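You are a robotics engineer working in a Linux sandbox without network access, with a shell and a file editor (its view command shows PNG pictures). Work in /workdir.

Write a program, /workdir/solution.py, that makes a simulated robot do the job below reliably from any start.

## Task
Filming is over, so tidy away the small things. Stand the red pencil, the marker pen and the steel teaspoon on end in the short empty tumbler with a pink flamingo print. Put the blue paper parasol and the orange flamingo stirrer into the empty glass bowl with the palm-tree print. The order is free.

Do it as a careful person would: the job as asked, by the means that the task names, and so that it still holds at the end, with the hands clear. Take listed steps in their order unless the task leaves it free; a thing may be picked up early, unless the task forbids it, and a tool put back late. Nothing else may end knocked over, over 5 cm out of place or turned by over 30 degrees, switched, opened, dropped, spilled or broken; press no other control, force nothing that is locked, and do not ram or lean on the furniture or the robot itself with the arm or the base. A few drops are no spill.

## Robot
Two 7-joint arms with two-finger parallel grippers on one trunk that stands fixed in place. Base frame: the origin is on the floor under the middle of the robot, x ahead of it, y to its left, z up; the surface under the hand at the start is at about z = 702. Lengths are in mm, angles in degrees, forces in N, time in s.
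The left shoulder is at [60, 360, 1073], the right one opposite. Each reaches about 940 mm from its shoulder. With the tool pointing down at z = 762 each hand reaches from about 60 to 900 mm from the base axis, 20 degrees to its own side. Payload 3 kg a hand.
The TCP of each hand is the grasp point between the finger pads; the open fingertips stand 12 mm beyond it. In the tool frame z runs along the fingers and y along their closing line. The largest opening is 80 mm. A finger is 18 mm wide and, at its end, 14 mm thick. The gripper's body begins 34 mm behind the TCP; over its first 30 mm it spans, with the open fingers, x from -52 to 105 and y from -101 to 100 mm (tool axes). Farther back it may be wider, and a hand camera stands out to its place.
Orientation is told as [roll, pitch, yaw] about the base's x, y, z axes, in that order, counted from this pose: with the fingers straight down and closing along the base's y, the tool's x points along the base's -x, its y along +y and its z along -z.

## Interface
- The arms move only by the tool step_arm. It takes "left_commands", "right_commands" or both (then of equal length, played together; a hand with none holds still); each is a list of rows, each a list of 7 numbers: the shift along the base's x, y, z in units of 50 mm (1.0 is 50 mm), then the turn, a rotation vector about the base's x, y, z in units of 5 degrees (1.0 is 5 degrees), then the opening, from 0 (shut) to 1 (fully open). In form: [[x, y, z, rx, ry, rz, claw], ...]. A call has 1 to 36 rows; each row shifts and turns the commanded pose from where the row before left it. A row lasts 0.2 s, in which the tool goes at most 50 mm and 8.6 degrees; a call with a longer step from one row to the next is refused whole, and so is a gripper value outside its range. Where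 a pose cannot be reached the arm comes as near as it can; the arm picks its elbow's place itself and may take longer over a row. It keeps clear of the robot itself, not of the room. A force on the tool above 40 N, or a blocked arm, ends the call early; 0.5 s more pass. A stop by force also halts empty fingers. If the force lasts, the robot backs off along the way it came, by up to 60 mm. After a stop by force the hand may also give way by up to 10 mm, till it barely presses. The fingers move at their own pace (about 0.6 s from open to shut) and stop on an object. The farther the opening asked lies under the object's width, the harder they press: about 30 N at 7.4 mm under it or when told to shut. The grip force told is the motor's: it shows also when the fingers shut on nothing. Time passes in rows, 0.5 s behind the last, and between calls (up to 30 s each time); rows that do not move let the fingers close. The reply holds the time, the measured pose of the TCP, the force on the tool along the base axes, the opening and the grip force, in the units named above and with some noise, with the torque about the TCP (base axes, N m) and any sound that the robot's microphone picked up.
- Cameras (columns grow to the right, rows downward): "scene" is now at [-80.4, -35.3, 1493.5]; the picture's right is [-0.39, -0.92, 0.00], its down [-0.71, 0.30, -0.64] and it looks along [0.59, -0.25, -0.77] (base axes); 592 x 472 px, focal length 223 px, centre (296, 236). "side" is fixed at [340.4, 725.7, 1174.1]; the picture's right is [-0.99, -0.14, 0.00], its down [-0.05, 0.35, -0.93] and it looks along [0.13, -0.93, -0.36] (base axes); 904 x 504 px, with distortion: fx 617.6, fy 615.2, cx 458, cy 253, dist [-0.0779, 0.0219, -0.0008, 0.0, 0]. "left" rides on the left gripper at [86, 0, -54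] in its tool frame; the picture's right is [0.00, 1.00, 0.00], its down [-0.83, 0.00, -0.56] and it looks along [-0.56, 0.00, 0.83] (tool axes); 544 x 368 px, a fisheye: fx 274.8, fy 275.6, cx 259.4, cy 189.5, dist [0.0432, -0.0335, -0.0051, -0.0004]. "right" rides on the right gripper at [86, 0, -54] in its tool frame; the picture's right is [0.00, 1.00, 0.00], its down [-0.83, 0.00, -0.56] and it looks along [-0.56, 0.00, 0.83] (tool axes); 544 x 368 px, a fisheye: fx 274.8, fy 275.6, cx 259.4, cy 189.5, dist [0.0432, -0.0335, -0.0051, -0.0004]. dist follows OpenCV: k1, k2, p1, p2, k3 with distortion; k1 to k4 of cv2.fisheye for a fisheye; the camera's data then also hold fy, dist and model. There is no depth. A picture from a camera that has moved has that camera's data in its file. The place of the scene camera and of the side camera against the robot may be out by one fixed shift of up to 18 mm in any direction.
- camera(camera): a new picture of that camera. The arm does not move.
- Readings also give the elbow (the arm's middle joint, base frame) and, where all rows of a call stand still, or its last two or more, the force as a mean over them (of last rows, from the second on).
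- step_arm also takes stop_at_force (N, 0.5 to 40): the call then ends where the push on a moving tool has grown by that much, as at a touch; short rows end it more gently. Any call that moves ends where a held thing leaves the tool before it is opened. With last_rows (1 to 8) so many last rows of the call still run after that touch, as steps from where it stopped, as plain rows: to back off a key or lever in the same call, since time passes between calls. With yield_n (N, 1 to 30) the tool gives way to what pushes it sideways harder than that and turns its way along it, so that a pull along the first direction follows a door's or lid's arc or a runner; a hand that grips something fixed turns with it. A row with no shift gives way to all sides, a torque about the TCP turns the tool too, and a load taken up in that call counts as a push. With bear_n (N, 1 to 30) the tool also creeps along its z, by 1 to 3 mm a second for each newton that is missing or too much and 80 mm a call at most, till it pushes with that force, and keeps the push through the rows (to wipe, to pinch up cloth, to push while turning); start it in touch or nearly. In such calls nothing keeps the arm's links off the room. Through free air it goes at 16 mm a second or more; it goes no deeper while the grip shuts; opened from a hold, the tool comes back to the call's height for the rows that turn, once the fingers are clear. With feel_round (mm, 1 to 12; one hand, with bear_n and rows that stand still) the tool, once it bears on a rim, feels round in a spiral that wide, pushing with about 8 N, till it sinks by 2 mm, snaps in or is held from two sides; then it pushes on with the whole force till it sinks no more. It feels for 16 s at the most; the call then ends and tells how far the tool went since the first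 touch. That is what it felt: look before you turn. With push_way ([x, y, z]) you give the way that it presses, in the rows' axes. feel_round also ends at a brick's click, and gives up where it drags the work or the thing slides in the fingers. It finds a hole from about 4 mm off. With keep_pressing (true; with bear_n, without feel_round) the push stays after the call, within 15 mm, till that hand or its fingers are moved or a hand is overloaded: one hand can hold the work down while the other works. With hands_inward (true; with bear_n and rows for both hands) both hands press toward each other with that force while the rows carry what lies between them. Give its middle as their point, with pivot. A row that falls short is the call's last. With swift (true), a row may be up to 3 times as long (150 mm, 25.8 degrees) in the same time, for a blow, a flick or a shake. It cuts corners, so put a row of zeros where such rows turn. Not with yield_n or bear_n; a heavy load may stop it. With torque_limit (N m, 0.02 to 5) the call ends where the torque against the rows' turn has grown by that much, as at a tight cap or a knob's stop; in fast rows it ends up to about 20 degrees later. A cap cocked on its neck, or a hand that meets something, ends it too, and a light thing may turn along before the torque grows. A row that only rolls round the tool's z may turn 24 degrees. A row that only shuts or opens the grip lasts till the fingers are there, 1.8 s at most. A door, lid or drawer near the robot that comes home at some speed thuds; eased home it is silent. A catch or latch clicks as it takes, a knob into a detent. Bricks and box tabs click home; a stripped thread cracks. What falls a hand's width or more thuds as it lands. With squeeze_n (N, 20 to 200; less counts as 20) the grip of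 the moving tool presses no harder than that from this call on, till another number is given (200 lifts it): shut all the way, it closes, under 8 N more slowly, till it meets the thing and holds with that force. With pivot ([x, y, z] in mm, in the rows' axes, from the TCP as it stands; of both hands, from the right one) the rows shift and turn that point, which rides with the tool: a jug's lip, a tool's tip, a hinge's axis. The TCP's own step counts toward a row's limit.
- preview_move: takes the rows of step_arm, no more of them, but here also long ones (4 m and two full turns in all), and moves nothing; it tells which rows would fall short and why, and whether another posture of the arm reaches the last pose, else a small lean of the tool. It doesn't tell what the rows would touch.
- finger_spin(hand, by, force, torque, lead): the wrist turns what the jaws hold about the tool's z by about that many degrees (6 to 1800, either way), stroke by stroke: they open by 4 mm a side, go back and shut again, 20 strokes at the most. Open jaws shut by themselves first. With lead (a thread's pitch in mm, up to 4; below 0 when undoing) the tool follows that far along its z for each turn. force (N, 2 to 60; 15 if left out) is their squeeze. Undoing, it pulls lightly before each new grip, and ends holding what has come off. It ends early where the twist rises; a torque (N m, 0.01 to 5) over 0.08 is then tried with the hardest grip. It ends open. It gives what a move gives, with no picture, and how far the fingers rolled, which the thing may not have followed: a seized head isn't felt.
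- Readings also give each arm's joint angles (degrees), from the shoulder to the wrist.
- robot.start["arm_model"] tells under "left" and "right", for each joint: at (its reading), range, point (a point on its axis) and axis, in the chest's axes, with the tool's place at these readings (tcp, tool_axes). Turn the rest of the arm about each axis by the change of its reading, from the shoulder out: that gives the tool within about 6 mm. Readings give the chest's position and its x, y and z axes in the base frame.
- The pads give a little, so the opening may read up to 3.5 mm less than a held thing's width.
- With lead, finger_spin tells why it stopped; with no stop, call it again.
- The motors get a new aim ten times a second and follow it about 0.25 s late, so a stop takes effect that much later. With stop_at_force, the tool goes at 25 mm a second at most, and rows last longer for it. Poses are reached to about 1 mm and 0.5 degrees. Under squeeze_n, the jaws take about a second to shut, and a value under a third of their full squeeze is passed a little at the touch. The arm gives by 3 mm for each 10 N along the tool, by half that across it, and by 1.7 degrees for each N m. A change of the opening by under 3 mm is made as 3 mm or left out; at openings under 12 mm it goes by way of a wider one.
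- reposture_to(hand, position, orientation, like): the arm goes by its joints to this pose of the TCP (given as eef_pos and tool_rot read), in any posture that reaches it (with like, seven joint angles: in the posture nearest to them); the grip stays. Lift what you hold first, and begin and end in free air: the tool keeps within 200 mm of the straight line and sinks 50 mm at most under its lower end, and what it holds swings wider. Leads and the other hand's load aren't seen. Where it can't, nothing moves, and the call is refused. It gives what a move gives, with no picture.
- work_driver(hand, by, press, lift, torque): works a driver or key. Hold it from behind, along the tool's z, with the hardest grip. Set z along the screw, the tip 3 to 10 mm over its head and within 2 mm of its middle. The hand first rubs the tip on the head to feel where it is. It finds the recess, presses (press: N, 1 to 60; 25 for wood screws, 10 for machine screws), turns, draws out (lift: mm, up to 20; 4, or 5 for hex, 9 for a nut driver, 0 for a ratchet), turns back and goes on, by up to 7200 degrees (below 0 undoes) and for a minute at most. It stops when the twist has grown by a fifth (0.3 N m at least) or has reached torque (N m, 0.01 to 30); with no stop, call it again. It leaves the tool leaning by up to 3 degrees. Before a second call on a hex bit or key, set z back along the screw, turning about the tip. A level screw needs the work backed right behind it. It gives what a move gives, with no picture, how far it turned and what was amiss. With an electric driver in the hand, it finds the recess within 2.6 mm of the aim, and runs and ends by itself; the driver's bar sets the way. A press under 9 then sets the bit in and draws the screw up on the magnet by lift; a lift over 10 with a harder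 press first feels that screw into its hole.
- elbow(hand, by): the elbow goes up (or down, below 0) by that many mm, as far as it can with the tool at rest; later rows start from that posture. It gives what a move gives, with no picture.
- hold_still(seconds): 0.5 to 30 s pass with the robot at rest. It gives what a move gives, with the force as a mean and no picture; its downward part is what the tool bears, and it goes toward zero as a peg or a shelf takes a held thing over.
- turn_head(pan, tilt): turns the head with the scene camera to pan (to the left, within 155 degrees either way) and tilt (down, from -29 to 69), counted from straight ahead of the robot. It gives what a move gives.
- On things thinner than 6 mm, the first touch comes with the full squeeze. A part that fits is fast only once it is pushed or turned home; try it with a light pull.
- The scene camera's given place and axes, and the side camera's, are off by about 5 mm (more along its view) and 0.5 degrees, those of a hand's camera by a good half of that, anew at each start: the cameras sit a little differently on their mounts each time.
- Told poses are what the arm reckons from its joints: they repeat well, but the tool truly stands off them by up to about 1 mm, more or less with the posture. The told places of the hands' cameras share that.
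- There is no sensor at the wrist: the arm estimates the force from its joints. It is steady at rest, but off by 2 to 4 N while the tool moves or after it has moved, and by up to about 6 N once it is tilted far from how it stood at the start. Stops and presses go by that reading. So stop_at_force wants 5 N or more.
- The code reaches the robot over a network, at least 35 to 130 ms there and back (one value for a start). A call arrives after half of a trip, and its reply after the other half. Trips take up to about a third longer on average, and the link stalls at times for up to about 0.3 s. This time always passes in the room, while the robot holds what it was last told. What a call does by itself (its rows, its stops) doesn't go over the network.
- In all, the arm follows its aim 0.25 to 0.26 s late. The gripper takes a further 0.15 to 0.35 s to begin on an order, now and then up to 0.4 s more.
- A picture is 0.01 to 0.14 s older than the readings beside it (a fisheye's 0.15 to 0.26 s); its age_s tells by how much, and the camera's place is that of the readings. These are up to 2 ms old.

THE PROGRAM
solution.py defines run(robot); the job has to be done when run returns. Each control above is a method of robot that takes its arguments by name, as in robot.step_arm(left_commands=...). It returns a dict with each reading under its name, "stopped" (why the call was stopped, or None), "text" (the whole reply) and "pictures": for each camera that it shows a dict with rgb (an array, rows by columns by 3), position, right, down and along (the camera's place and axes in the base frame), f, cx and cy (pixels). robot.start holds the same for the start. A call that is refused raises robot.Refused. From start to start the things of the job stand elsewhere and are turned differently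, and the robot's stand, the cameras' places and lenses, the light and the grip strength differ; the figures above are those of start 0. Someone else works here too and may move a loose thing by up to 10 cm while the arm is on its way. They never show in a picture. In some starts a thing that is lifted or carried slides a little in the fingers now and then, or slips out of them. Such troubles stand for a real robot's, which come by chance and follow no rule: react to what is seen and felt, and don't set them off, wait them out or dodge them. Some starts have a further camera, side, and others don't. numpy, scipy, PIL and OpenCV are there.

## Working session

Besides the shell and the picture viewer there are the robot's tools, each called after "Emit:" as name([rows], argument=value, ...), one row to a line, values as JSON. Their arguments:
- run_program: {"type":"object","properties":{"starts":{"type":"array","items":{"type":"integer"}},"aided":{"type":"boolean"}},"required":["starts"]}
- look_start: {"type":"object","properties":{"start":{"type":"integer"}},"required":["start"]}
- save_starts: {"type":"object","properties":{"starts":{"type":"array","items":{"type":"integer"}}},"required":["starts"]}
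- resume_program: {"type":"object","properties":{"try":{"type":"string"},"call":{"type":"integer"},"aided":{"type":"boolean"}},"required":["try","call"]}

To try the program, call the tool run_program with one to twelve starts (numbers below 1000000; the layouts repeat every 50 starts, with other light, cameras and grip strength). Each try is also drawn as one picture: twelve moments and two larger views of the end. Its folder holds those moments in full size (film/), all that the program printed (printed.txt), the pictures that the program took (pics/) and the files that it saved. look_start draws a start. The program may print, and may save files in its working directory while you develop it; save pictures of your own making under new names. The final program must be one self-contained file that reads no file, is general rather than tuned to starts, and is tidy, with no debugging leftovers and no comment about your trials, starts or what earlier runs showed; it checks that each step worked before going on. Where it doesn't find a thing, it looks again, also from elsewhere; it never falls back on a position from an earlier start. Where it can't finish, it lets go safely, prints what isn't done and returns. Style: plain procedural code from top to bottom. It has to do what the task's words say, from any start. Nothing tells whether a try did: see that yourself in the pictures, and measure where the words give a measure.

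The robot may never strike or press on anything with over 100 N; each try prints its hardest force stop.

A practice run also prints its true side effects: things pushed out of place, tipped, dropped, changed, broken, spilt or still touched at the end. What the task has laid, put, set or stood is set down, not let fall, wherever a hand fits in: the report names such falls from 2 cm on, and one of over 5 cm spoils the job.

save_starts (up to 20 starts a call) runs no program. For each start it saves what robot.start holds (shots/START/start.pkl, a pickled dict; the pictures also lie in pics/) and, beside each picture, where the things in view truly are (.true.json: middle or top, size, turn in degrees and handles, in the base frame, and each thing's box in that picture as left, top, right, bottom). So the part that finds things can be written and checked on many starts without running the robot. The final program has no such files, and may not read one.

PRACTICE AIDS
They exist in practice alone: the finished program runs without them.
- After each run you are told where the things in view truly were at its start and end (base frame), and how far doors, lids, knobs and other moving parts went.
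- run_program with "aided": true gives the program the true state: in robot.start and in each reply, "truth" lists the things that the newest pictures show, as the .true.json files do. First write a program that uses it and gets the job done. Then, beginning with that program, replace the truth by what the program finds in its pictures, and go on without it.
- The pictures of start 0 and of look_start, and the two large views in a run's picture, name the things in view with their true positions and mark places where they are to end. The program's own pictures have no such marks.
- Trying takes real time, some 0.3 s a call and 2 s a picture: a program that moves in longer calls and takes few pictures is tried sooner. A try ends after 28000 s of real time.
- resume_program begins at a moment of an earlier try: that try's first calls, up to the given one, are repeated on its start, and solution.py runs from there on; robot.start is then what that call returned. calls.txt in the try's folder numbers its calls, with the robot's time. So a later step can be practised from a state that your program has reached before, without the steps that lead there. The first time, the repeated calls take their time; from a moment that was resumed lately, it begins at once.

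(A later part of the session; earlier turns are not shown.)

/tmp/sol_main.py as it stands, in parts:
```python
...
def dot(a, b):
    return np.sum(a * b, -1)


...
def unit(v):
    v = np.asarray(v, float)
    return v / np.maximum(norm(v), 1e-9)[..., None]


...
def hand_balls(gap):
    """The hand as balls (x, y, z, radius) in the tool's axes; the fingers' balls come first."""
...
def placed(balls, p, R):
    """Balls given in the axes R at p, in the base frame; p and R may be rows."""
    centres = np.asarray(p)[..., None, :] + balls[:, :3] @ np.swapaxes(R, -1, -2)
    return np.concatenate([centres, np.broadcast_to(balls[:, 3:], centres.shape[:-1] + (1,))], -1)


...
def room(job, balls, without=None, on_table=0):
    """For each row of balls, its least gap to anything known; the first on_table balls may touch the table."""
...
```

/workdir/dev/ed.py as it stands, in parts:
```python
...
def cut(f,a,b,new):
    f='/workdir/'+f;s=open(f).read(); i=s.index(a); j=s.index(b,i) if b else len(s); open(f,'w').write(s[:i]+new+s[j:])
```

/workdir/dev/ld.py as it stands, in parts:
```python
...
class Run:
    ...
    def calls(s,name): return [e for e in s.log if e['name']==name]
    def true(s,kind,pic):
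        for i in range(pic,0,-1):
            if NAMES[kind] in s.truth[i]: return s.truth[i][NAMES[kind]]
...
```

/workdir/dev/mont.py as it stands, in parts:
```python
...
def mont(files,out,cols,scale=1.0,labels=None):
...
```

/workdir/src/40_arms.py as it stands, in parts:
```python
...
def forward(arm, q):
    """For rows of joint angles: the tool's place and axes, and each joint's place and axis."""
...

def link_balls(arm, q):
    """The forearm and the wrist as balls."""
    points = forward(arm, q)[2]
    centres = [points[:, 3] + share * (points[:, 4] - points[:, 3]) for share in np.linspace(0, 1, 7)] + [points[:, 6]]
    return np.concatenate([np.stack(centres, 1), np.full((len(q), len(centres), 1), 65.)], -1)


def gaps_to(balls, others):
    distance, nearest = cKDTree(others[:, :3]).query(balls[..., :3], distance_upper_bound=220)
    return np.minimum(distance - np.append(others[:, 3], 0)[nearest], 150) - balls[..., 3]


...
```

```bash
cd /workdir; cat src/80_job.py src/90_debug.py; cat dev/ld.py dev/drop.py dev/resume.py dev/ed.py dev/build.py dev/odd.sh dev/log.sh
```

```text
# ---------------------------------------------------------------- picking up and putting down

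def lower(job, hand, p, R, slack):
    """Feels its way to a pose; gives how far short of it something stopped the tool."""
    short = norm(pose(job, hand)[0] - p)
    for _ in range(3):
        before = short
        follow(job, hand, [(p, R)], 2 if short < 25 else 5, stop_at_force=6)
        short = norm(pose(job, hand)[0] - p)
        if short <= slack or before - short < 4:
            break
    return short


def stand_before(job, hand, target):
    """Goes to the pose from which a grip or a place is approached."""
    p, R = target['p'] + target['before'], target['R']
    return travel(job, hand, p, R, inverse(job['arms'][hand], p[None], R[None], target['q'])[0][0])


def pick_up(job, thing, plan):
    """Grips a thing and lifts it; tells whether it is in the hand."""
    hand, kind, p, R = plan['hand'], thing['kind'], plan['p'], plan['R']
    job['gap'][hand] = plan['gap']
    if not stand_before(job, hand, plan) or not still_there(job, hand, thing):
        return False
    follow(job, hand, [(p + 0.3 * plan['before'], R)], 14)
    slack = 3 + 4 * plan['touch']
    if lower(job, hand, p - UP * plan['touch'], R, slack) <= slack:
        width = set_gap(job, hand, 0)
        note(job, 'grip', kind, width, 'for', plan['width'], (pose(job, hand)[0] - p).round(1))
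        if 0.6 < width < plan['width'] + 5:
            job['hold'][hand] = {**plan['hold'], 'gap': width + 14}
            del job['things'][kind]
            for share, pace in ((0.15, 6), (0.85, 16)):
                if holding(job, hand):
                    shift(job, hand, share * plan['after'], pace)
            return holding(job, hand)
        set_gap(job, hand, plan['gap'])
    note(job, 'NO GRIP', (pose(job, hand)[0] - p).round(1))
    follow(job, hand, [(p + plan['before'], R)], 14)
    return False


def let_go(job, hand, place, where):
    """Opens the fingers a little, draws them back and lifts the hand away."""
    if holding(job, hand):
        release(job, hand, where)
    set_gap(job, hand, max(14, job['now'][hand + '_finger_gap'] + 12))
    p, R = pose(job, hand)
    follow(job, hand, [(p + place['after'], R), (p + place['after'] + 60 * UP, R)], 14)


def watch_hold(job, hand):
    """Looks with the other hand at the held thing and the vessel under it; tells whether the vessel is seen."""
    hold, (p, R), views = job['hold'][hand], pose(job, hand), []
    name = GOAL[hold['kind']]
    points = np.vstack([p + along(hold, np.linspace(0, LENGTH[hold['kind']], 7)) @ R.T,
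                        job['rims'][name][:3] - np.outer([0, 20, 40], UP)])
    for _ in range(3):
        views.append(look_at(job, other(hand), points[np.argsort(points[:, 2])], views, R[:, 1]))
        if track_vessel(job, name, views[-1:]) is not None:
            check_hold(job, hand, views[-1], photograph(job, hand))
            return True
    return False


def set_down_inside(job, hand, place):
    """Lowers the held thing into its vessel and lets go; lifts it again if it is blocked or the vessel has gone."""
    kind = job['hold'][hand]['kind']
    shift(job, hand, -22 * UP, 12)
    short = lower(job, hand, place['p'], place['R'], 15)
    note(job, 'lowered, short', round(short, 1))
    if not holding(job, hand) or short < 18 and (track_vessel(job, GOAL[kind], [photograph(job, other(hand))]) or 0) < 12:
        let_go(job, hand, place, GOAL[kind])
        job['put_in'].add(kind)
    else:
        follow(job, hand, [(place['p'] + place['before'], place['R'])], 10)


def put_in_vessel(job, hand):
    """Holds the thing over its vessel till a look shows that nothing has changed much, then sets it down inside."""
    hold, checked, blocked = job['hold'][hand], None, []
    for _ in range(8):
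        ends, ways, cost = stances(job, hold['kind'])
        for end in blocked:
            cost = cost + 3 * ramp(norm(ends - end), 20, 8)
        places = places_in_vessel(job, hand, hold, (ends, ways, cost))
        if not len(places['cost']):
            return
        change = np.abs(places['q'] - checked['q']).max(1) if checked else np.full(len(places['cost']), 99)
        best = np.argmin(places['cost'] + (change / 8).clip(0, 3))
        place = pick_rows(places, best)
        note(job, 'place', hold['kind'], 'cost %.1f tilt %d az %d change %d' % (place['cost'], lean_of(-place['R'][:, 2]), azimuth_of(place['R'][:, 2]), change[best])) if change[best] > 8 else None
        if change[best] < 12 and follow(job, hand, [(place['p'] + place['before'], place['R'])], 14):
            set_down_inside(job, hand, place)
            blocked.append(place['end'])
        elif not (park(job, other(hand)) and stand_before(job, hand, place)):
            return
        if not holding(job, hand) or len(blocked) == 3 or not watch_hold(job, hand):
            return
        checked = place


def put_on_table(job, hand):
    """Lays the held thing on a free spot of the table."""
    park(job, other(hand))
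    job['shifts'][job['hold'][hand]['kind']] += 1
    places = places_on_table(job, hand, job['hold'][hand])
    for row in range(0, min(len(places['cost']), 40), 10):
        place = pick_rows(places, row)
        if holding(job, hand) and stand_before(job, hand, place):
            shift(job, hand, -50 * UP, 16)
            lower(job, hand, place['p'], place['R'], 5)
            let_go(job, hand, place, 'table')


def rake(job, thing, plan):
    """Sweeps a thing nearer with shut fingers."""
    hand = plan['hand']
    job['gap'][hand] = 0
    if stand_before(job, hand, plan) and still_there(job, hand, thing) and shift(job, hand, -40 * UP, 14):
        if lower(job, hand, plan['p'], plan['R'], 5) < 10:
            follow(job, hand, [rake_poses(job, plan, share) for share in np.linspace(0.1, 1, 10)], 5)
            thing.update(foot=thing['foot'] + 40 * plan['way'], seen=False)
        shift(job, hand, 90 * UP)


def move_once(job, thing):
    """One attempt to bring a thing to its vessel, or nearer to it."""
    plan = plan_move(job, thing) or thing['where'] == 'table' and plan_rake(job, thing)
    note(job, 'PLAN', thing['kind'], *([plan['hand'], plan['goal']] + ['%s %.3g' % (k, plan[k]) for k in ('cost', 'total', 'z', 'tilt', 'flip', 'gap') if k in plan] if plan else ['NONE']))
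    if not plan:
        return
    hand = plan['hand']
    park(job, other(hand))
    if plan['goal'] == 'nearer':
        rake(job, thing, plan)
    elif pick_up(job, thing, plan):
        if plan['goal'] != 'table':
            put_in_vessel(job, hand)
        if holding(job, hand):
            put_on_table(job, hand)


# ---------------------------------------------------------------- the job

def is_done(job, kind):
    thing = job['things'].get(kind)
    return bool(thing) and thing['seen'] and thing['where'] == GOAL[kind]


def put_away(job, kind):
    """Looks and moves in turn, till a look shows the thing in its vessel or doesn't show it at all."""
    for moves_left in range(7, -1, -1):
        if kind not in job['things'] or not look_for(job, kind) or is_done(job, kind) or not moves_left:
            return
        move_once(job, job['things'][kind])


def tidy(job):
    first = [photograph(job, hand) for hand in HANDS]
    views = survey(job)
    job['mount'], job['table'], job['corners'] = calibrate(views + first)
    job['area'] = np.clip(job['corners'] + [[-120, -120], [120, 60]], *TABLE_SEARCH)
    for rounds_left in range(3, -1, -1):
        take_stock(job, views)
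        for kind in GOAL:
            if all(name in job['rims'] for name in VESSELS) and not any(job['hold'].values()) and not is_done(job, kind):
                put_away(job, kind)
        if all(is_done(job, kind) for kind in GOAL) or any(job['hold'].values()) or not rounds_left:
            return
        views = survey(job)


def clear_hands(job):
    """Sets down whatever is still held, and takes both hands out of the way."""
    for hand in HANDS:
        if holding(job, hand):
            put_on_table(job, hand)
    for hand in HANDS:
        park(job, hand)


def run(robot):
    warnings.simplefilter('ignore')
    job = {'robot': robot, 'now': robot.start, 'arms': {hand: arm_model(robot.start, hand) for hand in HANDS},
           'gap': dict.fromkeys(HANDS, 80), 'hold': dict.fromkeys(HANDS), 'mount': dict.fromkeys(HANDS, np.zeros(6)),
           'table': NOMINAL_TABLE, 'rims': {}, 'things': {}, 'leaves': [], 'put_in': set(),
           'shifts': dict.fromkeys(GOAL, 0), 'doubted': [], 'ruled_out': {kind: [] for kind in GOAL}}
    try:
        tidy(job)
    except robot.Refused as refusal:
        print('The robot refused a call:', refusal)
    clear_hands(job)
    left = [f'the {kind} is not seen in the {GOAL[kind]}' for kind in GOAL if not is_done(job, kind)]
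    print('Not done: ' + ', '.join(left) if left else 'All put away.')

import copy as _copy, pickle as _pickle
_LOG = []
_N = [0]
def note(job, *words):
    if 'robot' not in job: return print('%4.0f' % job['now']['t'] if 'now' in job else '', *words)
    with open('notes.txt', 'a') as f: print('%4.0f' % job['now']['t'], *[w.tolist() if isinstance(w, np.generic) else w for w in words], file=f)
def _snap(job):
    return _copy.deepcopy({k: ({a: b for a, b in v.items() if a not in ('pictures', 'arm_model', 'text')} if k == 'now' else v) for k, v in job.items() if k != 'robot'})
def _ids(x):
    if isinstance(x, dict) and 'rgb' in x: return ('view', x['id'])
    if isinstance(x, (list, tuple)): return [_ids(y) for y in x]
    return _copy.deepcopy(x)
def _logged(name):
    inner = globals()[name]
    def outer(job, *a, **k):
        entry = {'name': name, 'job': _snap(job), 'args': _ids(a), 'kw': _ids(k), 'pic': _N[0]}
        _LOG.append(entry)
        out = inner(job, *a, **k)
        entry['out'] = _ids(out)
        return out
    globals()[name] = outer
class _Robot:
    def __init__(self, robot): self._r = robot
    def __getattr__(self, name): return getattr(self._r, name)
    def camera(self, **k):
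        out = self._r.camera(**k)
        _N[0] += 1
        self._truth = out.get('truth')
        _LOG.append({'name': 'truth', 'pic': _N[0], 'truth': out.get('truth')})
        return out
_blanked = blanked
def blanked(view, balls):
    fresh = 'id' not in view
    view = _blanked(view, balls)
    if fresh:
        view['id'] = _N[0]
        if _N[0]: _LOG.append({'name': 'view', 'pic': _N[0], 'hand': view['hand'], 'balls': balls})
    return view
_run = run
def run(robot):
    for name in ('recognise', 'check_hold', 'track_vessel', 'pick_up', 'still_there', 'map_vessels', 'plan_move', 'let_go'):
        if name in globals(): _logged(name)
    try:
        _run(_Robot(robot))
    finally:
        _pickle.dump(_LOG, open('log.pkl', 'wb'))
import glob,pickle,sys,time,numpy as np,os
np.set_printoptions(precision=2,suppress=True,linewidth=200)
sys.path.insert(0,'/workdir/dev')
from mont import mont
for f in sorted(glob.glob('/workdir/src/*.py')): exec(compile(open(f).read(),f,'exec'))
warnings.simplefilter('ignore')
def truth_of(t):
    T={}
    for x in t:
        if x['name']=='flamingo tumbler' and x['centre'][0]>900: continue
        T[x['name']]=x
    return T
def tool_of(c):
    A=np.array([c['right'],c['down'],c['along']]).T;B=np.array([[0,1,0],[-.83,0,-.56],[-.56,0,.83]]).T
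    R=A@np.linalg.inv(B);return np.array(c['position'])-R@CAMERA,R
import cam
class Run:
    def __init__(s,d):
        s.d=d if os.path.isdir(d) else glob.glob('/workdir/runs/'+d+'*')[0]
        s.log=pickle.load(open(s.d+'/log.pkl','rb'));s.files=sorted(f for f in glob.glob(s.d+'/pics/*.png') if not os.path.basename(f).startswith('000'))
        s.vs={e['pic']:e for e in s.log if e['name']=='view'};s.truth={e['pic']:truth_of(e['truth'] or []) for e in s.log if e['name']=='truth'}
        s.mount=[e for e in s.log if 'job' in e][-1]['job']['mount'];s.cache={}
    def view(s,i):
        if i not in s.cache:
            e=s.vs[i];s.cache[i]=blanked(make_view(cam.load(s.files[i-1]),e['hand'],s.mount[e['hand']]),e['balls']);s.cache[i]['id']=i
        return s.cache[i]
    def un(s,x):
        if isinstance(x,tuple) and len(x)==2 and isinstance(x[0],str) and x[0]=='view': return s.view(x[1])
        if isinstance(x,list): return [s.un(y) for y in x]
        return x
    def calls(s,name): return [e for e in s.log if e['name']==name]
    def true(s,kind,pic):
        for i in range(pic,0,-1):
            if NAMES[kind] in s.truth[i]: return s.truth[i][NAMES[kind]]
NAMES={'pencil':'pencil','marker':'marker pen','teaspoon':'teaspoon','parasol':'paper cocktail parasol','stirrer':'flamingo stirrer','tumbler':'flamingo tumbler','bowl':'medium palm-print bowl'}
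def surveys(only=None):
    for f in sorted(glob.glob('/workdir/runs/00[78]_*/survey.pkl')):
        n=int(f.split('start')[1].split('/')[0])
        if only and n not in only: continue
        v,t,s=pickle.load(open(f,'rb'))
        views=[blanked(make_view(c,h,np.zeros(6)),placed(hand_balls(80)[:14]+[0,0,0,3],*tool_of(c))) for h,c in v]
        cf=f[:-4]+'_cal2.pkl'
        if os.path.exists(cf):
            e,z,c=pickle.load(open(cf,'rb'))
            for w in views: mounted(w,e[w['hand']])
        else:
            t0=time.time();e,z,c=calibrate(views);print(n,z,c.round().tolist(),time.time()-t0);pickle.dump((e,z,c),open(cf,'wb'))
        s['corners']=c
        yield n,views,z,truth_of(t),s

_DROPPED = set()
_travel = travel
def travel(job, hand, p, R, q):
    hold = job['hold'][hand]
    if hold and hold['kind'] not in _DROPPED and norm(pose(job, hand)[0] - p) > 60:
        _DROPPED.add(hold['kind'])
        path, lack = route(job, hand, p, R, q)
        share = (pose(job, hand)[0].sum() * 7.31) % 1
        follow(job, hand, path[:max(1, int(len(path) * (0.15 + 0.7 * share)))], 28)
        job['robot'].step_arm(**{hand + '_commands': [[0] * 6 + [0.4]] * 5})
        set_gap(job, hand, 0)
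        holding(job, hand)
        return False
    return _travel(job, hand, p, R, q)
# usage: resume.py RUN NAME KIND INDEX body_file : builds solution.py that restores the logged job and runs the body
import pickle,sys,subprocess,glob
subprocess.run(['python3','/workdir/dev/build.py'])
run,name,kind,index,body=sys.argv[1:6]
log=pickle.load(open(f'/workdir/runs/{run}/log.pkl','rb'))
kd=lambda a: a['kind'] if isinstance(a,dict) else a
e=[e for e in log if e['name']==name and (kind=='-' or kd(e['args'][0])==kind)][int(index)]
t=e['job']['now']['t'];e['job'].setdefault('doubted',[])
print('call',[l for l in open(f'/workdir/runs/{run}/calls.txt') if abs(float(l.split()[1])-t)<0.5])
open('/workdir/solution.py','a').write(f'''

_tidy = tidy
def tidy(job):
    job.update({{k: v for k, v in _pickle.loads({pickle.dumps(e['job'])!r}).items() if k != 'now'}})
'''+''.join('    '+l for l in open(body)))
def sub(f,a,b,n=1):
    f='/workdir/'+f;s=open(f).read(); assert s.count(a)>=1,(f,a); open(f,'w').write(s.replace(a,b,n))
def cut(f,a,b,new):
    f='/workdir/'+f;s=open(f).read(); i=s.index(a); j=s.index(b,i) if b else len(s); open(f,'w').write(s[:i]+new+s[j:])
import glob,sys,re
final='final' in sys.argv
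parts=[open(f).read().strip('\n') for f in sorted(glob.glob('/workdir/src/*.py')) if not(final and 'debug' in f)]
s='\n\n\n'.join(parts)+'\n'
if final: s=''.join(l for l in s.splitlines(True) if 'note(job' not in l)
compile(s,'solution.py','exec');open('/workdir/solution.py','w').write(s);print(len(s.splitlines()),'lines')
#!/bin/bash
# only the unusual lines of the notes
for d in runs/$1*; do echo "== $d"; bash dev/log.sh $(basename $d) | awk '
/ rec /{ if ($1>70) { best=0; for(i=4;i<=NF;i++){ if($i ~ /^(tum|bow|gla|tab)$/){ s=$(i+1); if($i!="tab"||$3=="parasol") s+=0.3; if(s>best) best=s } } if (best<0.72 && $3!="straw") print }; next}
/PLAN/{ if ($4=="NONE"||$5=="table"||$5=="nearer"||$9>7.5) print; next}
/ hold /{ if ($5>$4+0.12) print; next}
/lowered/{ if ($4>6) print; next}
/ place /{ if ($NF!=99 || $5>5) print; next}
/ grip /{ next}
/pregrip/{ if ($3<0.42) print; next}
/track glass 0.1[4-9]/{next}
/ glass \[/{next}
{print}'; done
#!/bin/bash
sed 's/the force on the tool changed by as much as was asked; the commanded pose now.* short/F/; s/stopped in row//; s/(\(left\|right\) hand)://' runs/$1/notes.txt | grep -v "STOP  [0-9]*  F \[.* -[1-4]\.[0-9]*\]" | sed -n "${2:-1},${3:-999}p" | cut -c1-140
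```

```bash
cd /workdir; cat dev/t_arm.py; ls runs; ls runs/015_start11; ls runs/015_start11/film; cat start0/pics/000_side.json | head -30; cat dev/mont.py
```

```text
import sys;sys.path.insert(0,'dev')
from ld import *
ims=[]
for a in sys.argv[1:]:
    d,pic=a.split(':');r=Run(d)
    e=[e for e in r.calls('check_hold') if e['pic']==int(pic)][0]
    hand=e['args'][0];v=r.un(list(e['args'][1:]))[0];v=v[0] if isinstance(v,list) else v;job=e['job'];q=joints(job,hand)[None]
    im=cv2.resize(v['rgb'],None,fx=1.4,fy=1.4);_,_,pts,axs=forward(job['arms'][hand],q)
    for b in link_balls(job['arms'][hand],q)[0]:
        w=unit(b[:3]-v['position']);F=frame(w,UP);c=b[:3]+b[3]*direction(np.arange(0,360,10.))@F.T
        cv2.polylines(im,[(project(v,c)*1.4).astype(np.int32)],True,(0,255,0),1)
    for s,col in((1,(255,0,0)),(-1,(0,0,255))):
        cv2.polylines(im,[(project(v,pts[0,5]+s*np.outer([0,40,80,130],axs[0,5]))*1.4).astype(np.int32)],False,col,2)
    ims.append(im)
cv2.imwrite('view/a.png',np.vstack([np.hstack(ims[i:i+2]) for i in range(0,len(ims),2)])[:,:,::-1])
003_start1
004_start1
004_start4
005_start1
006_start1
007_start21
007_start3
008_start0
008_start14
008_start15
008_start19
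008_start26
008_start28
008_start7
008_start9
009_start1
010_start0
010_start2
010_start4
010_start5
011_start3
011_start4
011_start5
011_start9
012_start10
012_start14
012_start3
012_start6
012_start7
012_start8
013_start3
014_start3
015_start11
015_start12
015_start13
015_start15
calls.txt
film
film.png
log.pkl
notes.txt
pics
printed.txt
solution.py
00_0s.png
01_44s.png
02_105s.png
03_156s.png
04_215s.png
05_340s.png
06_436s.png
07_601s.png
08_749s.png
09_1050s.png
10_1228s.png
11_1366s.png
{"position": [340.4, 725.7, 1174.1], "right": [-0.9908, -0.135, 0.0], "down": [-0.0482, 0.3536, -0.9342], "along": [0.1261, -0.9256, -0.3568], "f": 617.6, "cx": 458.0, "cy": 253.0, "fy": 615.2, "dist": [-0.0779, 0.0219, -0.0008, 0.0, 0], "model": "radial", "age_s": 0.089}import sys,cv2,numpy as np
def mont(files,out,cols,scale=1.0,labels=None):
    ims=[cv2.imread(f) if isinstance(f,str) else f for f in files]
    ims=[cv2.resize(i,None,fx=scale,fy=scale,interpolation=cv2.INTER_CUBIC if scale>1 else cv2.INTER_AREA) for i in ims]
    h=max(i.shape[0] for i in ims);w=max(i.shape[1] for i in ims)
    rows=(len(ims)+cols-1)//cols
    M=np.zeros((rows*h,cols*w,3),np.uint8)
    for k,i in enumerate(ims):
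        r,c=divmod(k,cols);M[r*h:r*h+i.shape[0],c*w:c*w+i.shape[1]]=i
        lab=labels[k] if labels else (files[k][-32:] if isinstance(files[k],str) else str(k))
        cv2.putText(M,str(lab),(c*w+4,r*h+14),0,0.45,(0,255,255),1)
    cv2.imwrite(out,M)
if __name__=='__main__':
    mont(sys.argv[4:],sys.argv[1],int(sys.argv[2]),float(sys.argv[3]))
```

View /workdir/start0/pics/000_side.png

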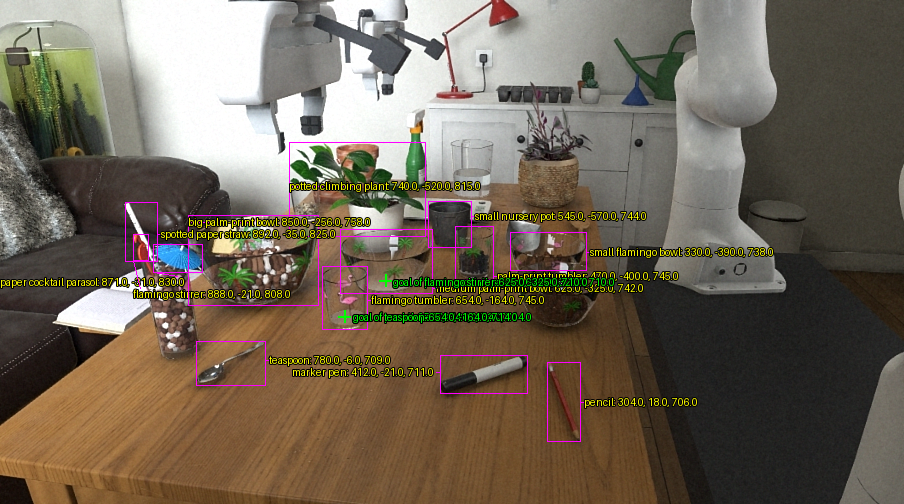

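```bash
cd /workdir; python3 - <<'E'
import sys;sys.path.insert(0,'dev')
from ed import *
cut('src/40_arms.py','def link_balls','def gaps_to','''def link_balls(arm, q):
    """The forearm, which bulges to one side of the wrist, and the wrist as balls."""
    _, _, points, axes = forward(arm, q)
    wrist, back = points[:, 4], unit(axes[:, 4] * dot(points[:, 3] - points[:, 4], axes[:, 4])[:, None])
    balls = [(points[:, 3] + share * (wrist - points[:, 3]), 65) for share in np.linspace(0, 1, 7)] + [(points[:, 6], 65)]
    balls += [(wrist + up * back + aside * axes[:, 5], radius)
              for up, aside, radius in ((0, 85, 60), (60, 85, 48), (120, 70, 46), (180, 35, 55), (240, 0, 60))]
    return np.stack([np.c_[centres, np.full(len(q), radius)] for centres, radius in balls], 1)


''')
E
bash dev/log.sh 015_start11 | head -120
```

```text
  58 rec parasol tab 0.77 [870.  18. 830.] [-0.43 -0.    0.9 ]
  58 glass [879.1  18.8 862.2  31. ]
  58 rec straw gla 0.96 [896.  15. 829.] [0.25 0.02 0.97]
  58 rec stirrer tum 0.02 bow 0.00 gla 0.77 tab 0.52 [891.  30. 813.] [-0.02  0.28  0.96]
  58 rec marker tum 0.10 bow 0.29 tab 0.96 [533. -50. 711.] [ 0.9  -0.44  0.  ]
  58 rec pencil tum 0.03 bow 0.06 tab 0.96 [586. 199. 706.] [-0.22 -0.98  0.  ]
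  58 rec teaspoon tum 0.34 bow 0.44 tab 0.91 [691. -12. 709.] [0.17 0.99 0.  ]
 112 track glass 0.19 [1.2 1. ]
 112 rec parasol gla 0.73 [870.  19. 832.] [-0.43 -0.05  0.9 ]
 112 rec straw gla 0.89 [892.  13. 828.] [0.29 0.03 0.96]
 112 PLAN parasol left bowl cost 2.06 total 5.09 z 106 tilt 90 flip 1 gap 16
 131 grip parasol 1.9 for 2.5 [-0.2  0.3 -0.7]
 134 place parasol cost 3.0 tilt 35 az -44 change 99
 141 LOST parasol [774. -44. 964.]
 148 rec parasol tab 0.46 [704. -63. 694.] [ 0.   -0.66  0.75]
 148 PLAN parasol left bowl cost 16.3 total 19 z 106 tilt 75 flip 1 gap 16
 156 pregrip 0.54 [-1.2  1.1  0. ]
 162 grip parasol 0.0 for 2.5 [0.5 0.4 0.9]
 164 NO GRIP [0.5 0.3 0.9]
 183 rec parasol tab 0.54 [767. -84. 691.] [-0.04 -0.49  0.87]
 183 PLAN parasol left nearer cost 8.7 tilt 25
 214 left STOP  8  the force on the tool passed its limit at 40 N (the readings are from after the  short [ -6.3 -12.9 -48.6]
 218 pregrip 0.43 [1.1 2.4 0. ]
 243 rec parasol tab 0.58 [768. -85. 691.] [-0.03 -0.47  0.88]
 243 PLAN parasol left nearer cost 9.13 tilt 25
 275 left STOP  35  the force on the tool passed its limit at 40 N (the readings are from after the short [ -9.4 -20.2 -57. ]
 278 pregrip 0.42 [1.1 2.7 0. ]
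 282 left STOP  9  F [-1.5 -0.1 -9.5]
 284 left STOP  4  F [-0.8  0.3 -9.1]
 288 left OFF [4.1 1.1 8.5] 0.3 [ 35.2  69.8   0.4  60.6   4.6  42.7 -29.8]
 290 left OFF [-5.3 -0.2 -9.6] 0.7 [ 35.3  58.7   0.5  68.4   3.9  46.5 -29.2]
 308 rec parasol tab 0.02 [ 695. -110.  746.] [-0.9   0.35  0.25]
 322 rec parasol tab 0.68 [846. -72. 848.] [-0.09 -0.01  1.  ]
 322 PLAN parasol right bowl cost 4.64 total 7.93 z 106 tilt 90 flip -1 gap 16
 331 pregrip 0.15 [-2.  -6.3  0. ]
 340 rec parasol tab 0.14 [1000.  -59.  918.] [-0.91  0.41  0.02]
 351 rec parasol tab 0.14 [1000.  -59.  918.] [-0.91  0.41  0.02]
 355 look right cost 11.3
 360 rec parasol tab 0.09 [995. -60. 920.] [-0.91  0.42 -0.01]
 392 rec stirrer gla 0.84 tab 0.14 [890.  30. 809.] [-0.01  0.24  0.97]
 392 rec straw gla 0.86 [890.  15. 827.] [0.29 0.04 0.96]
 392 PLAN stirrer left bowl cost 3.93 total 4.93 z 177 tilt 25 flip -1 gap 40
 416 grip stirrer 3.6 for 20.0 [-0.3  0.3  0.7]
 420 place stirrer cost 1.0 tilt 10 az 134 change 99
 430 LOST stirrer [ 618. -181. 1019.]
 444 rec stirrer bow 0.03 tab 0.82 [730. -86. 705.] [-0.23  0.97  0.  ]
 444 PLAN stirrer right bowl cost 9 total 11.9 z 140 tilt 12 flip -1 gap 68
 460 right OFF [1.7 0.7 4.3] 0.3 [ 25.8  59.4   0.7  82.2 -18.   31.2  62.6]
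 460 grip stirrer 0.0 for 4.5 [1.  1.5 4.5]
 463 NO GRIP [0.5 1.1 4.8]
 464 right OFF [-1.4 -0.7 -6.5] 0.3 [ 26.6  51.6   0.8  88.7 -17.8  33.3  63. ]
 474 rec stirrer tab 0.65 [742. -94. 705.] [-0.5   0.87  0.  ]
 474 PLAN stirrer right bowl cost 4.53 total 7.4 z 140 tilt 12 flip -1 gap 33
 491 grip stirrer 3.4 for 4.5 [0.4 1.3 3.1]
 492 right OFF [-1.  -0.4 -3.2] 0.4 [ 29.8  58.3  -4.3  81.6 -12.8  36.5  78. ]
 492 LOST stirrer [718. -54. 730.]
 501 rec stirrer tab 0.72 [741. -93. 705.] [-0.53  0.85  0.  ]
 501 PLAN stirrer right bowl cost 4.55 total 7.42 z 140 tilt 12 flip -1 gap 33
 516 right OFF [ 0.8 -0.5  4.2] 0.3 [31.9 59.4 -7.1 82.  -8.7 34.2 74. ]
 516 grip stirrer 0.0 for 4.5 [ 0.6 -0.3  4.5]
 518 NO GRIP [ 0.4 -0.4  4.9]
 519 right OFF [-1.1  0.4 -4.9] 0.2 [33.5 52.1 -7.4 87.3 -8.8 36.5 74.4]
 528 rec stirrer tab 0.70 [746. -88. 705.] [-0.74  0.68  0.  ]
 528 PLAN stirrer right bowl cost 4.53 total 7.4 z 140 tilt 12 flip -1 gap 33
 542 right STOP  1  the force on the tool passed its limit at 40 N (the readings are from after the short [-0.5 -0.3 -4.3]
 542 grip stirrer 0.0 for 4.5 [0.2 0.5 4.6]
 544 NO GRIP [0.3 0.2 4.7]
 554 rec stirrer tab 0.60 [749. -94. 705.] [-0.76  0.65  0.  ]
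 567 rec stirrer tab 0.69 [744. -90. 705.] [-0.75  0.66  0.  ]
 567 PLAN stirrer right bowl cost 4.18 total 7.06 z 140 tilt 12 flip -1 gap 33
 584 right STOP  1  the force on the tool passed its limit at 40 N (the readings are from after the short [-0.2 -0.4 -0.9]
 584 grip stirrer 2.4 for 4.5 [0.1 1.7 1.3]
 585 LOST stirrer [709. -59. 731.]
 594 rec stirrer tab 0.76 [752. -77. 705.] [-0.92  0.38  0.  ]
 594 PLAN stirrer right bowl cost 3.65 total 6.53 z 140 tilt 12 flip -1 gap 33
 606 right STOP  1  the force on the tool passed its limit at 40 N (the readings are from after the short [-2.  -1.  -4.4]
 606 grip stirrer 0.0 for 4.5 [2.1 1.4 4.7]
 608 NO GRIP [1.6 1.3 4.1]
 619 rec stirrer tab 0.75 [757. -68. 705.] [-0.98  0.19  0.  ]
 640 rec teaspoon tab 0.84 [672. -59. 709.] [0.22 0.98 0.  ]
 640 PLAN teaspoon left tumbler cost 4.32 total 5.5 z 114 tilt 25 flip 1 gap 28
 659 grip teaspoon 7.9 for 8.5 [0.4 0.4 0.5]
 662 place teaspoon cost 1.2 tilt 42 az -90 change 99
 671 LOST teaspoon [751. 124. 893.]
 680 track tumbler 0.36 [-50.8 -28.3]
 680 rec teaspoon tum 0.37 tab 0.66 [752.  91. 709.] [ 0.93 -0.36  0.  ]
 680 PLAN teaspoon left table cost 2.57 total 9.57 z 90 tilt 0 flip 1 gap 27
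 689 pregrip 0.73 [2.6 1.  0. ]
 694 left STOP  1  the force on the tool passed its limit at 40 N (the readings are from after the  short [-1.2 -0.8  0. ]
 694 grip teaspoon 1.9 for 7.0 [1.7 1.1 0.5]
 722 rec teaspoon tab 0.91 [420.  73. 709.] [-0.94  0.34  0.  ]
 722 PLAN teaspoon right tumbler cost 1.35 total 4.81 z 90 tilt 25 flip 1 gap 27
 753 right STOP  1  the force on the tool passed its limit at 40 N (the readings are from after the short [0.5 0.  0. ]
 753 grip teaspoon 6.0 for 7.0 [-0.9 -0.7  0.4]
 756 place teaspoon cost 3.4 tilt 49 az 44 change 99
 759 right STOP  8  the held thing left the tool; the commanded pose is now the measured one short [291.5  51.9  69.9]
 759 LOST teaspoon [441. 143. 858.]
 773 rec teaspoon tab 0.88 [432. 139. 709.] [0.04 1.   0.  ]
 773 PLAN teaspoon right tumbler cost 2.14 total 4.43 z 100 tilt 25 flip 1 gap 28
 808 grip teaspoon 6.7 for 7.5 [ 0.4 -0.4  0.3]
 811 place teaspoon cost 2.3 tilt 42 az 45 change 99
 821 track tumbler 0.43 [2.7 4.8]
 821 hold teaspoon 0.52 0.55 by 9.0 gap 6.5
 828 lowered, short 0.5
 856 rec teaspoon tum 0.62 tab 0.35 [740. 200. 770.] [0.45 0.44 0.78]
 864 rec marker tab 0.96 [531. -49. 711.] [ 0.92 -0.4   0.  ]
 864 PLAN marker right tumbler cost 1.09 total 3.82 z 118 tilt 25 flip 1 gap 38
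 897 grip marker 15.8 for 18.0 [ 0.3 -1.5  0.4]
 900 place marker cost 2.7 tilt 50 az 38 change 99
 908 LOST marker [736.  92. 914.]
 927 rec marker tum 0.32 tab 0.89 [790.  94. 711.] [ 1.   -0.08  0.  ]
 927 PLAN marker left tumbler cost 5.47 total 8.36 z 20 tilt -25 flip -1 gap 65
 941 grip marker 16.6 for 18.0 [ 0.3 -1.1  1.1]
 944 place marker cost 2.9 tilt 53 az -73 change 99
 956 hold marker 0.47 0.82 by 22.0 gap 16.6
 963 lowered, short 1.0
 989 rec marker tum 0.75 tab 0.40 [709. 191. 773.] [ 0.24  0.35 -0.91]
 999 track tumbler 0.18 [1.4 1.1]
 999 rec pencil tum 0.23 tab 0.81 [587. 198. 706.] [-0.22 -0.98  0.  ]
 999 PLAN pencil left tumbler cost 0.879 total 3.3 z 138 tilt 25 flip 1 gap 27
```

```bash
cd /workdir; cat > dev/t_l.py <<'E'
import sys;sys.path.insert(0,'dev')
from ld import *
r=Run('015_start11')
e=[e for e in r.calls('pick_up') if e['args'][0]['kind']=='stirrer'][1];job=e['job']
print(job['rims']);print(job['leaves'].round())
for hand,q in(('left',[35.2,69.8,0.4,60.6,4.6,42.7,-29.8]),('right',[25.8,59.4,0.7,82.2,-18,31.2,62.6]),('right',[31.9,59.4,-7.1,82.,-8.7,34.2,74.])):
    q=np.array([q]);b=link_balls(job['arms'][hand],q)[0];p,R,pts,ax=forward(job['arms'][hand],q)
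    print(hand,p.round(),R[0].round(2).tolist());print(np.c_[b.round(),room(job,b[:,None])].round())
    hb=placed(hand_balls(33),p[0],R[0]);print(room(job,hb[:,None]).round())
print({k:(v['centre'],v['size']) for k,v in r.truth[e['pic']].items()})
E
python3 dev/t_l.py
```

```text
{1: array([ 311.86, -178.11,  776.  ,   70.  ]), 2: array([ 849.99, -205.91,  812.  ,  114.  ]), 3: array([ 330.06, -340.14,  772.  ,   72.  ]), 4: array([ 927.97, -359.92,  788.  ,   34.  ]), 5: array([ 544.16, -525.94,  780.  ,   44.  ]), 7: array([ 470.06, -351.99,  784.  ,   36.  ]), 'tumbler': array([775.82, 216.06, 787.  ,  35.5 ]), 'bowl': array([ 623.23, -276.73,  783.  ,   85.  ]), 'glass': array([880.56,  19.16, 862.19,  31.  ])}
[[ 600. -480.  800.   28.]
 [ 600. -440.  800.   28.]
 [ 600. -440.  840.   28.]
 [ 600. -400.  840.   28.]
 [ 640. -520.  760.   28.]
 [ 640. -520.  800.   28.]
 [ 640. -520.  840.   28.]
 [ 640. -480.  800.   28.]
 [ 640. -480.  840.   28.]
 [ 640. -480.  880.   28.]
 [ 640. -440.  840.   28.]
 [ 640. -440.  880.   28.]
 [ 640. -400.  840.   28.]
 [ 640. -400.  880.   28.]
 [ 640. -400.  920.   28.]
 [ 680. -520.  760.   28.]
 [ 680. -520.  800.   28.]
 [ 680. -520.  840.   28.]
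 [ 680. -520.  880.   28.]
 [ 680. -480.  760.   28.]
 [ 680. -480.  800.   28.]
 [ 680. -480.  840.   28.]
 [ 680. -480.  880.   28.]
 [ 680. -440.  800.   28.]
 [ 680. -440.  840.   28.]
 [ 680. -440.  880.   28.]
 [ 680. -400.  800.   28.]
 [ 680. -400.  840.   28.]
 [ 680. -400.  880.   28.]
 [ 680. -400.  920.   28.]
 [ 720. -520.  760.   28.]
 [ 720. -520.  800.   28.]
 [ 720. -520.  840.   28.]
 [ 720. -520.  880.   28.]
 [ 720. -480.  760.   28.]
 [ 720. -480.  800.   28.]
 [ 720. -480.  840.   28.]
 [ 720. -480.  880.   28.]
 [ 720. -440.  840.   28.]
 [ 720. -440.  880.   28.]
 [ 720. -400.  840.   28.]
 [ 720. -400.  880.   28.]
 [ 720. -400.  920.   28.]
 [ 720. -360.  840.   28.]
 [ 720. -360.  880.   28.]
 [ 720. -360.  920.   28.]
 [ 720. -320.  880.   28.]
 [ 720. -320.  960.   28.]
 [ 760. -520.  760.   28.]
 [ 760. -520.  800.   28.]
 [ 760. -520.  840.   28.]
 [ 760. -520.  880.   28.]
 [ 760. -480.  760.   28.]
 [ 760. -480.  800.   28.]
 [ 760. -480.  840.   28.]
 [ 760. -480.  880.   28.]
 [ 760. -440.  800.   28.]
 [ 760. -440.  840.   28.]
 [ 760. -440.  880.   28.]
 [ 760. -440.  920.   28.]
 [ 760. -400.  800.   28.]
 [ 760. -400.  840.   28.]
 [ 760. -400.  880.   28.]
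 [ 760. -400.  920.   28.]
 [ 760. -360.  880.   28.]
 [ 760. -360.  920.   28.]
 [ 760. -360.  960.   28.]
 [ 760. -320.  960.   28.]
 [ 800. -520.  800.   28.]
 [ 800. -520.  840.   28.]
 [ 800. -480.  760.   28.]
 [ 800. -480.  800.   28.]
 [ 800. -480.  840.   28.]
 [ 800. -480.  880.   28.]
 [ 800. -440.  800.   28.]
 [ 800. -440.  840.   28.]
 [ 800. -440.  880.   28.]
 [ 800. -400.  800.   28.]
 [ 800. -400.  840.   28.]
 [ 800. -400.  880.   28.]
 [ 800. -400.  920.   28.]
 [ 800. -360.  840.   28.]
 [ 800. -360.  880.   28.]
 [ 800. -360.  920.   28.]
 [ 800. -360.  960.   28.]
 [ 800. -320.  880.   28.]
 [ 800. -320.  920.   28.]
 [ 800. -320.  960.   28.]
 [ 840. -520.  840.   28.]
 [ 840. -480.  840.   28.]
 [ 840. -480.  880.   28.]
 [ 840. -400.  880.   28.]
 [ 840. -360.  880.   28.]
 [ 880. -520.  840.   28.]
 [ 880. -480.  840.   28.]
 [ 880. -480.  880.   28.]]
left [[ 694. -100.  724.]] [[-0.47, 0.88, 0.06], [0.87, 0.47, -0.12], [-0.14, -0.0, -0.99]]
[[ 325.  172. 1105.   65.   85.]
 [ 372.  139. 1074.   65.   85.]
 [ 419.  105. 1043.   65.   85.]
 [ 466.   72. 1012.   65.   85.]
 [ 513.   38.  981.   65.   85.]
 [ 560.    5.  950.   65.   85.]
 [ 607.  -29.  919.   65.   85.]
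 [ 688.  -88.  823.   65.   22.]
 [ 652.   43.  913.   60.   90.]
 [ 615.   69.  952.   48.  102.]
 [ 570.   83.  992.   46.  104.]
 [ 514.   80. 1033.   55.   95.]
 [ 458.   78. 1074.   60.   90.]]
[  9.  22.  35.  10.  10.   8.   8.   9.  18.  30.  10.   8.   8.   8.  38.  46.  55.  56.  54.  51.  50.  52.  50.  51.  49.  48.  53.  53.  53.  53.  45.  41.  41.  42.  45.  49.  53.  53.  38.
  51.  56.  53.  46.  40.  36.  38.  35.  46.  66.  73.  44.  74. 100. 105.  96.  57.  32.  35.  65.  79. 107.]
right [[720. -43. 720.]] [[-0.91, 0.37, 0.2], [0.36, 0.93, -0.07], [-0.21, 0.01, -0.98]]
[[ 342. -223. 1163.   65.   85.]
 [ 387. -200. 1121.   65.   85.]
 [ 433. -177. 1080.   65.   85.]
 [ 478. -155. 1038.   65.   85.]
 [ 523. -132.  996.   65.   85.]
 [ 568. -109.  955.   65.   85.]
 [ 613.  -87.  913.   65.   85.]
 [ 700.  -36.  817.   65.   39.]
 [ 559.  -23.  898.   60.   90.]
 [ 526.  -40.  945.   48.  102.]
 [ 502.  -68.  994.   46.  104.]
 [ 491. -111. 1048.   55.   95.]
 [ 480. -154. 1101.   60.   90.]]
[  4.   9.  19.   2.   6.   4.   4.  -3.   7.  19.   7.   7.  -3.  -0.  51.  49.  44.  43.  38.  44.  46.  39.  43.  49.  52.  52.  47.  41.  35.  34.  28.  35.  38.  35.  37.  40.  43.  45.  50.
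  46.  41.  50.  47.  50.  54.  57.  61.  35.  65.  74.  68.  96. 100. 103. 100. 108.  79.  56.  50.  78.  99.]
right [[718. -57. 720.]] [[-0.77, 0.62, 0.16], [0.61, 0.78, -0.13], [-0.21, 0.0, -0.98]]
[[ 332. -203. 1163.   65.   85.]
 [ 379. -183. 1122.   65.   85.]
 [ 425. -163. 1081.   65.   85.]
 [ 472. -142. 1040.   65.   85.]
 [ 519. -122.  999.   65.   85.]
 [ 566. -102.  958.   65.   85.]
 [ 613.  -82.  917.   65.   85.]
 [ 702.  -44.  818.   65.   38.]
 [ 565.  -14.  900.   60.   90.]
 [ 529.  -27.  947.   48.  102.]
 [ 502.  -53.  996.   46.  104.]
 [ 487.  -94. 1050.   55.   95.]
 [ 471. -135. 1103.   60.   90.]]
[  5.  10.  19.   7.   7.   4.   4.   5.  16.  27.   7.   7.   3.   4.  52.  50.  44.  41.  42.  40.  46.  48.  51.  50.  52.  52.  48.  44.  37.  34.  28.  31.  40.  37.  37.  42.  48.  48.  52.
  47.  41.  47.  50.  50.  57.  51.  49.  36.  62.  73.  62.  91. 100. 100.  98.  91.  68.  45.  54.  90.  97.]Traceback (most recent call last):
  File "/workdir/dev/t_l.py", line 10, in <module>
    print({k:(v['centre'],v['size']) for k,v in r.truth[e['pic']].items()})
                          ~^^^^^^^^
KeyError: 'size'
```

```bash
cd /workdir; cat > dev/t_l.py <<'E'
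import sys;sys.path.insert(0,'dev')
from ld import *
r=Run('015_start11')
ims=[];lab=[]
for e in r.calls('still_there'):
    k=e['args'][1]['kind']
    if k in('stirrer','parasol') and 140<e['job']['now']['t']<610:
        i=e['pic']+1;ims.append(r.files[i-1]);lab.append('%s %d'%(k,e['job']['now']['t']))
        print(lab[-1],{k:np.round(r.true(k,i)['centre']).tolist() for k in('parasol','stirrer','teaspoon','bowl')})
mont(ims[:2]+ims[5:9],'view/a.png',2,1.3,lab[:2]+lab[5:9])
E
python3 dev/t_l.py
```

```text
parasol 156 {'parasol': [704.0, -103.0, 745.0], 'stirrer': [886.0, 28.0, 808.0], 'teaspoon': [691.0, -12.0, 709.0], 'bowl': [625.0, -275.0, 742.0]}
parasol 217 {'parasol': [766.0, -116.0, 746.0], 'stirrer': [886.0, 28.0, 809.0], 'teaspoon': [691.0, -12.0, 709.0], 'bowl': [625.0, -275.0, 742.0]}
parasol 278 {'parasol': [766.0, -116.0, 746.0], 'stirrer': [887.0, 28.0, 808.0], 'teaspoon': [691.0, -12.0, 709.0], 'bowl': [625.0, -275.0, 742.0]}
parasol 331 {'parasol': [395.0, 563.0, 1101.0], 'stirrer': [887.0, 28.0, 809.0], 'teaspoon': [691.0, -12.0, 709.0], 'bowl': [625.0, -275.0, 742.0]}
stirrer 409 {'parasol': [880.0, 132.0, 885.0], 'stirrer': [888.0, 28.0, 809.0], 'teaspoon': [691.0, -12.0, 709.0], 'bowl': [625.0, -275.0, 742.0]}
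stirrer 453 {'parasol': [964.0, 105.0, 745.0], 'stirrer': [731.0, -87.0, 705.0], 'teaspoon': [689.0, -12.0, 709.0], 'bowl': [625.0, -275.0, 742.0]}
stirrer 484 {'parasol': [964.0, 105.0, 745.0], 'stirrer': [743.0, -94.0, 705.0], 'teaspoon': [689.0, -12.0, 709.0], 'bowl': [625.0, -275.0, 742.0]}
stirrer 509 {'parasol': [964.0, 105.0, 745.0], 'stirrer': [742.0, -94.0, 705.0], 'teaspoon': [689.0, -12.0, 709.0], 'bowl': [625.0, -275.0, 742.0]}
stirrer 536 {'parasol': [964.0, 105.0, 745.0], 'stirrer': [748.0, -89.0, 705.0], 'teaspoon': [686.0, -15.0, 709.0], 'bowl': [625.0, -275.0, 742.0]}
stirrer 578 {'parasol': [964.0, 105.0, 745.0], 'stirrer': [746.0, -90.0, 705.0], 'teaspoon': [685.0, -17.0, 709.0], 'bowl': [625.0, -275.0, 742.0]}
stirrer 601 {'parasol': [964.0, 105.0, 745.0], 'stirrer': [755.0, -78.0, 705.0], 'teaspoon': [672.0, -59.0, 709.0], 'bowl': [625.0, -275.0, 742.0]}
```

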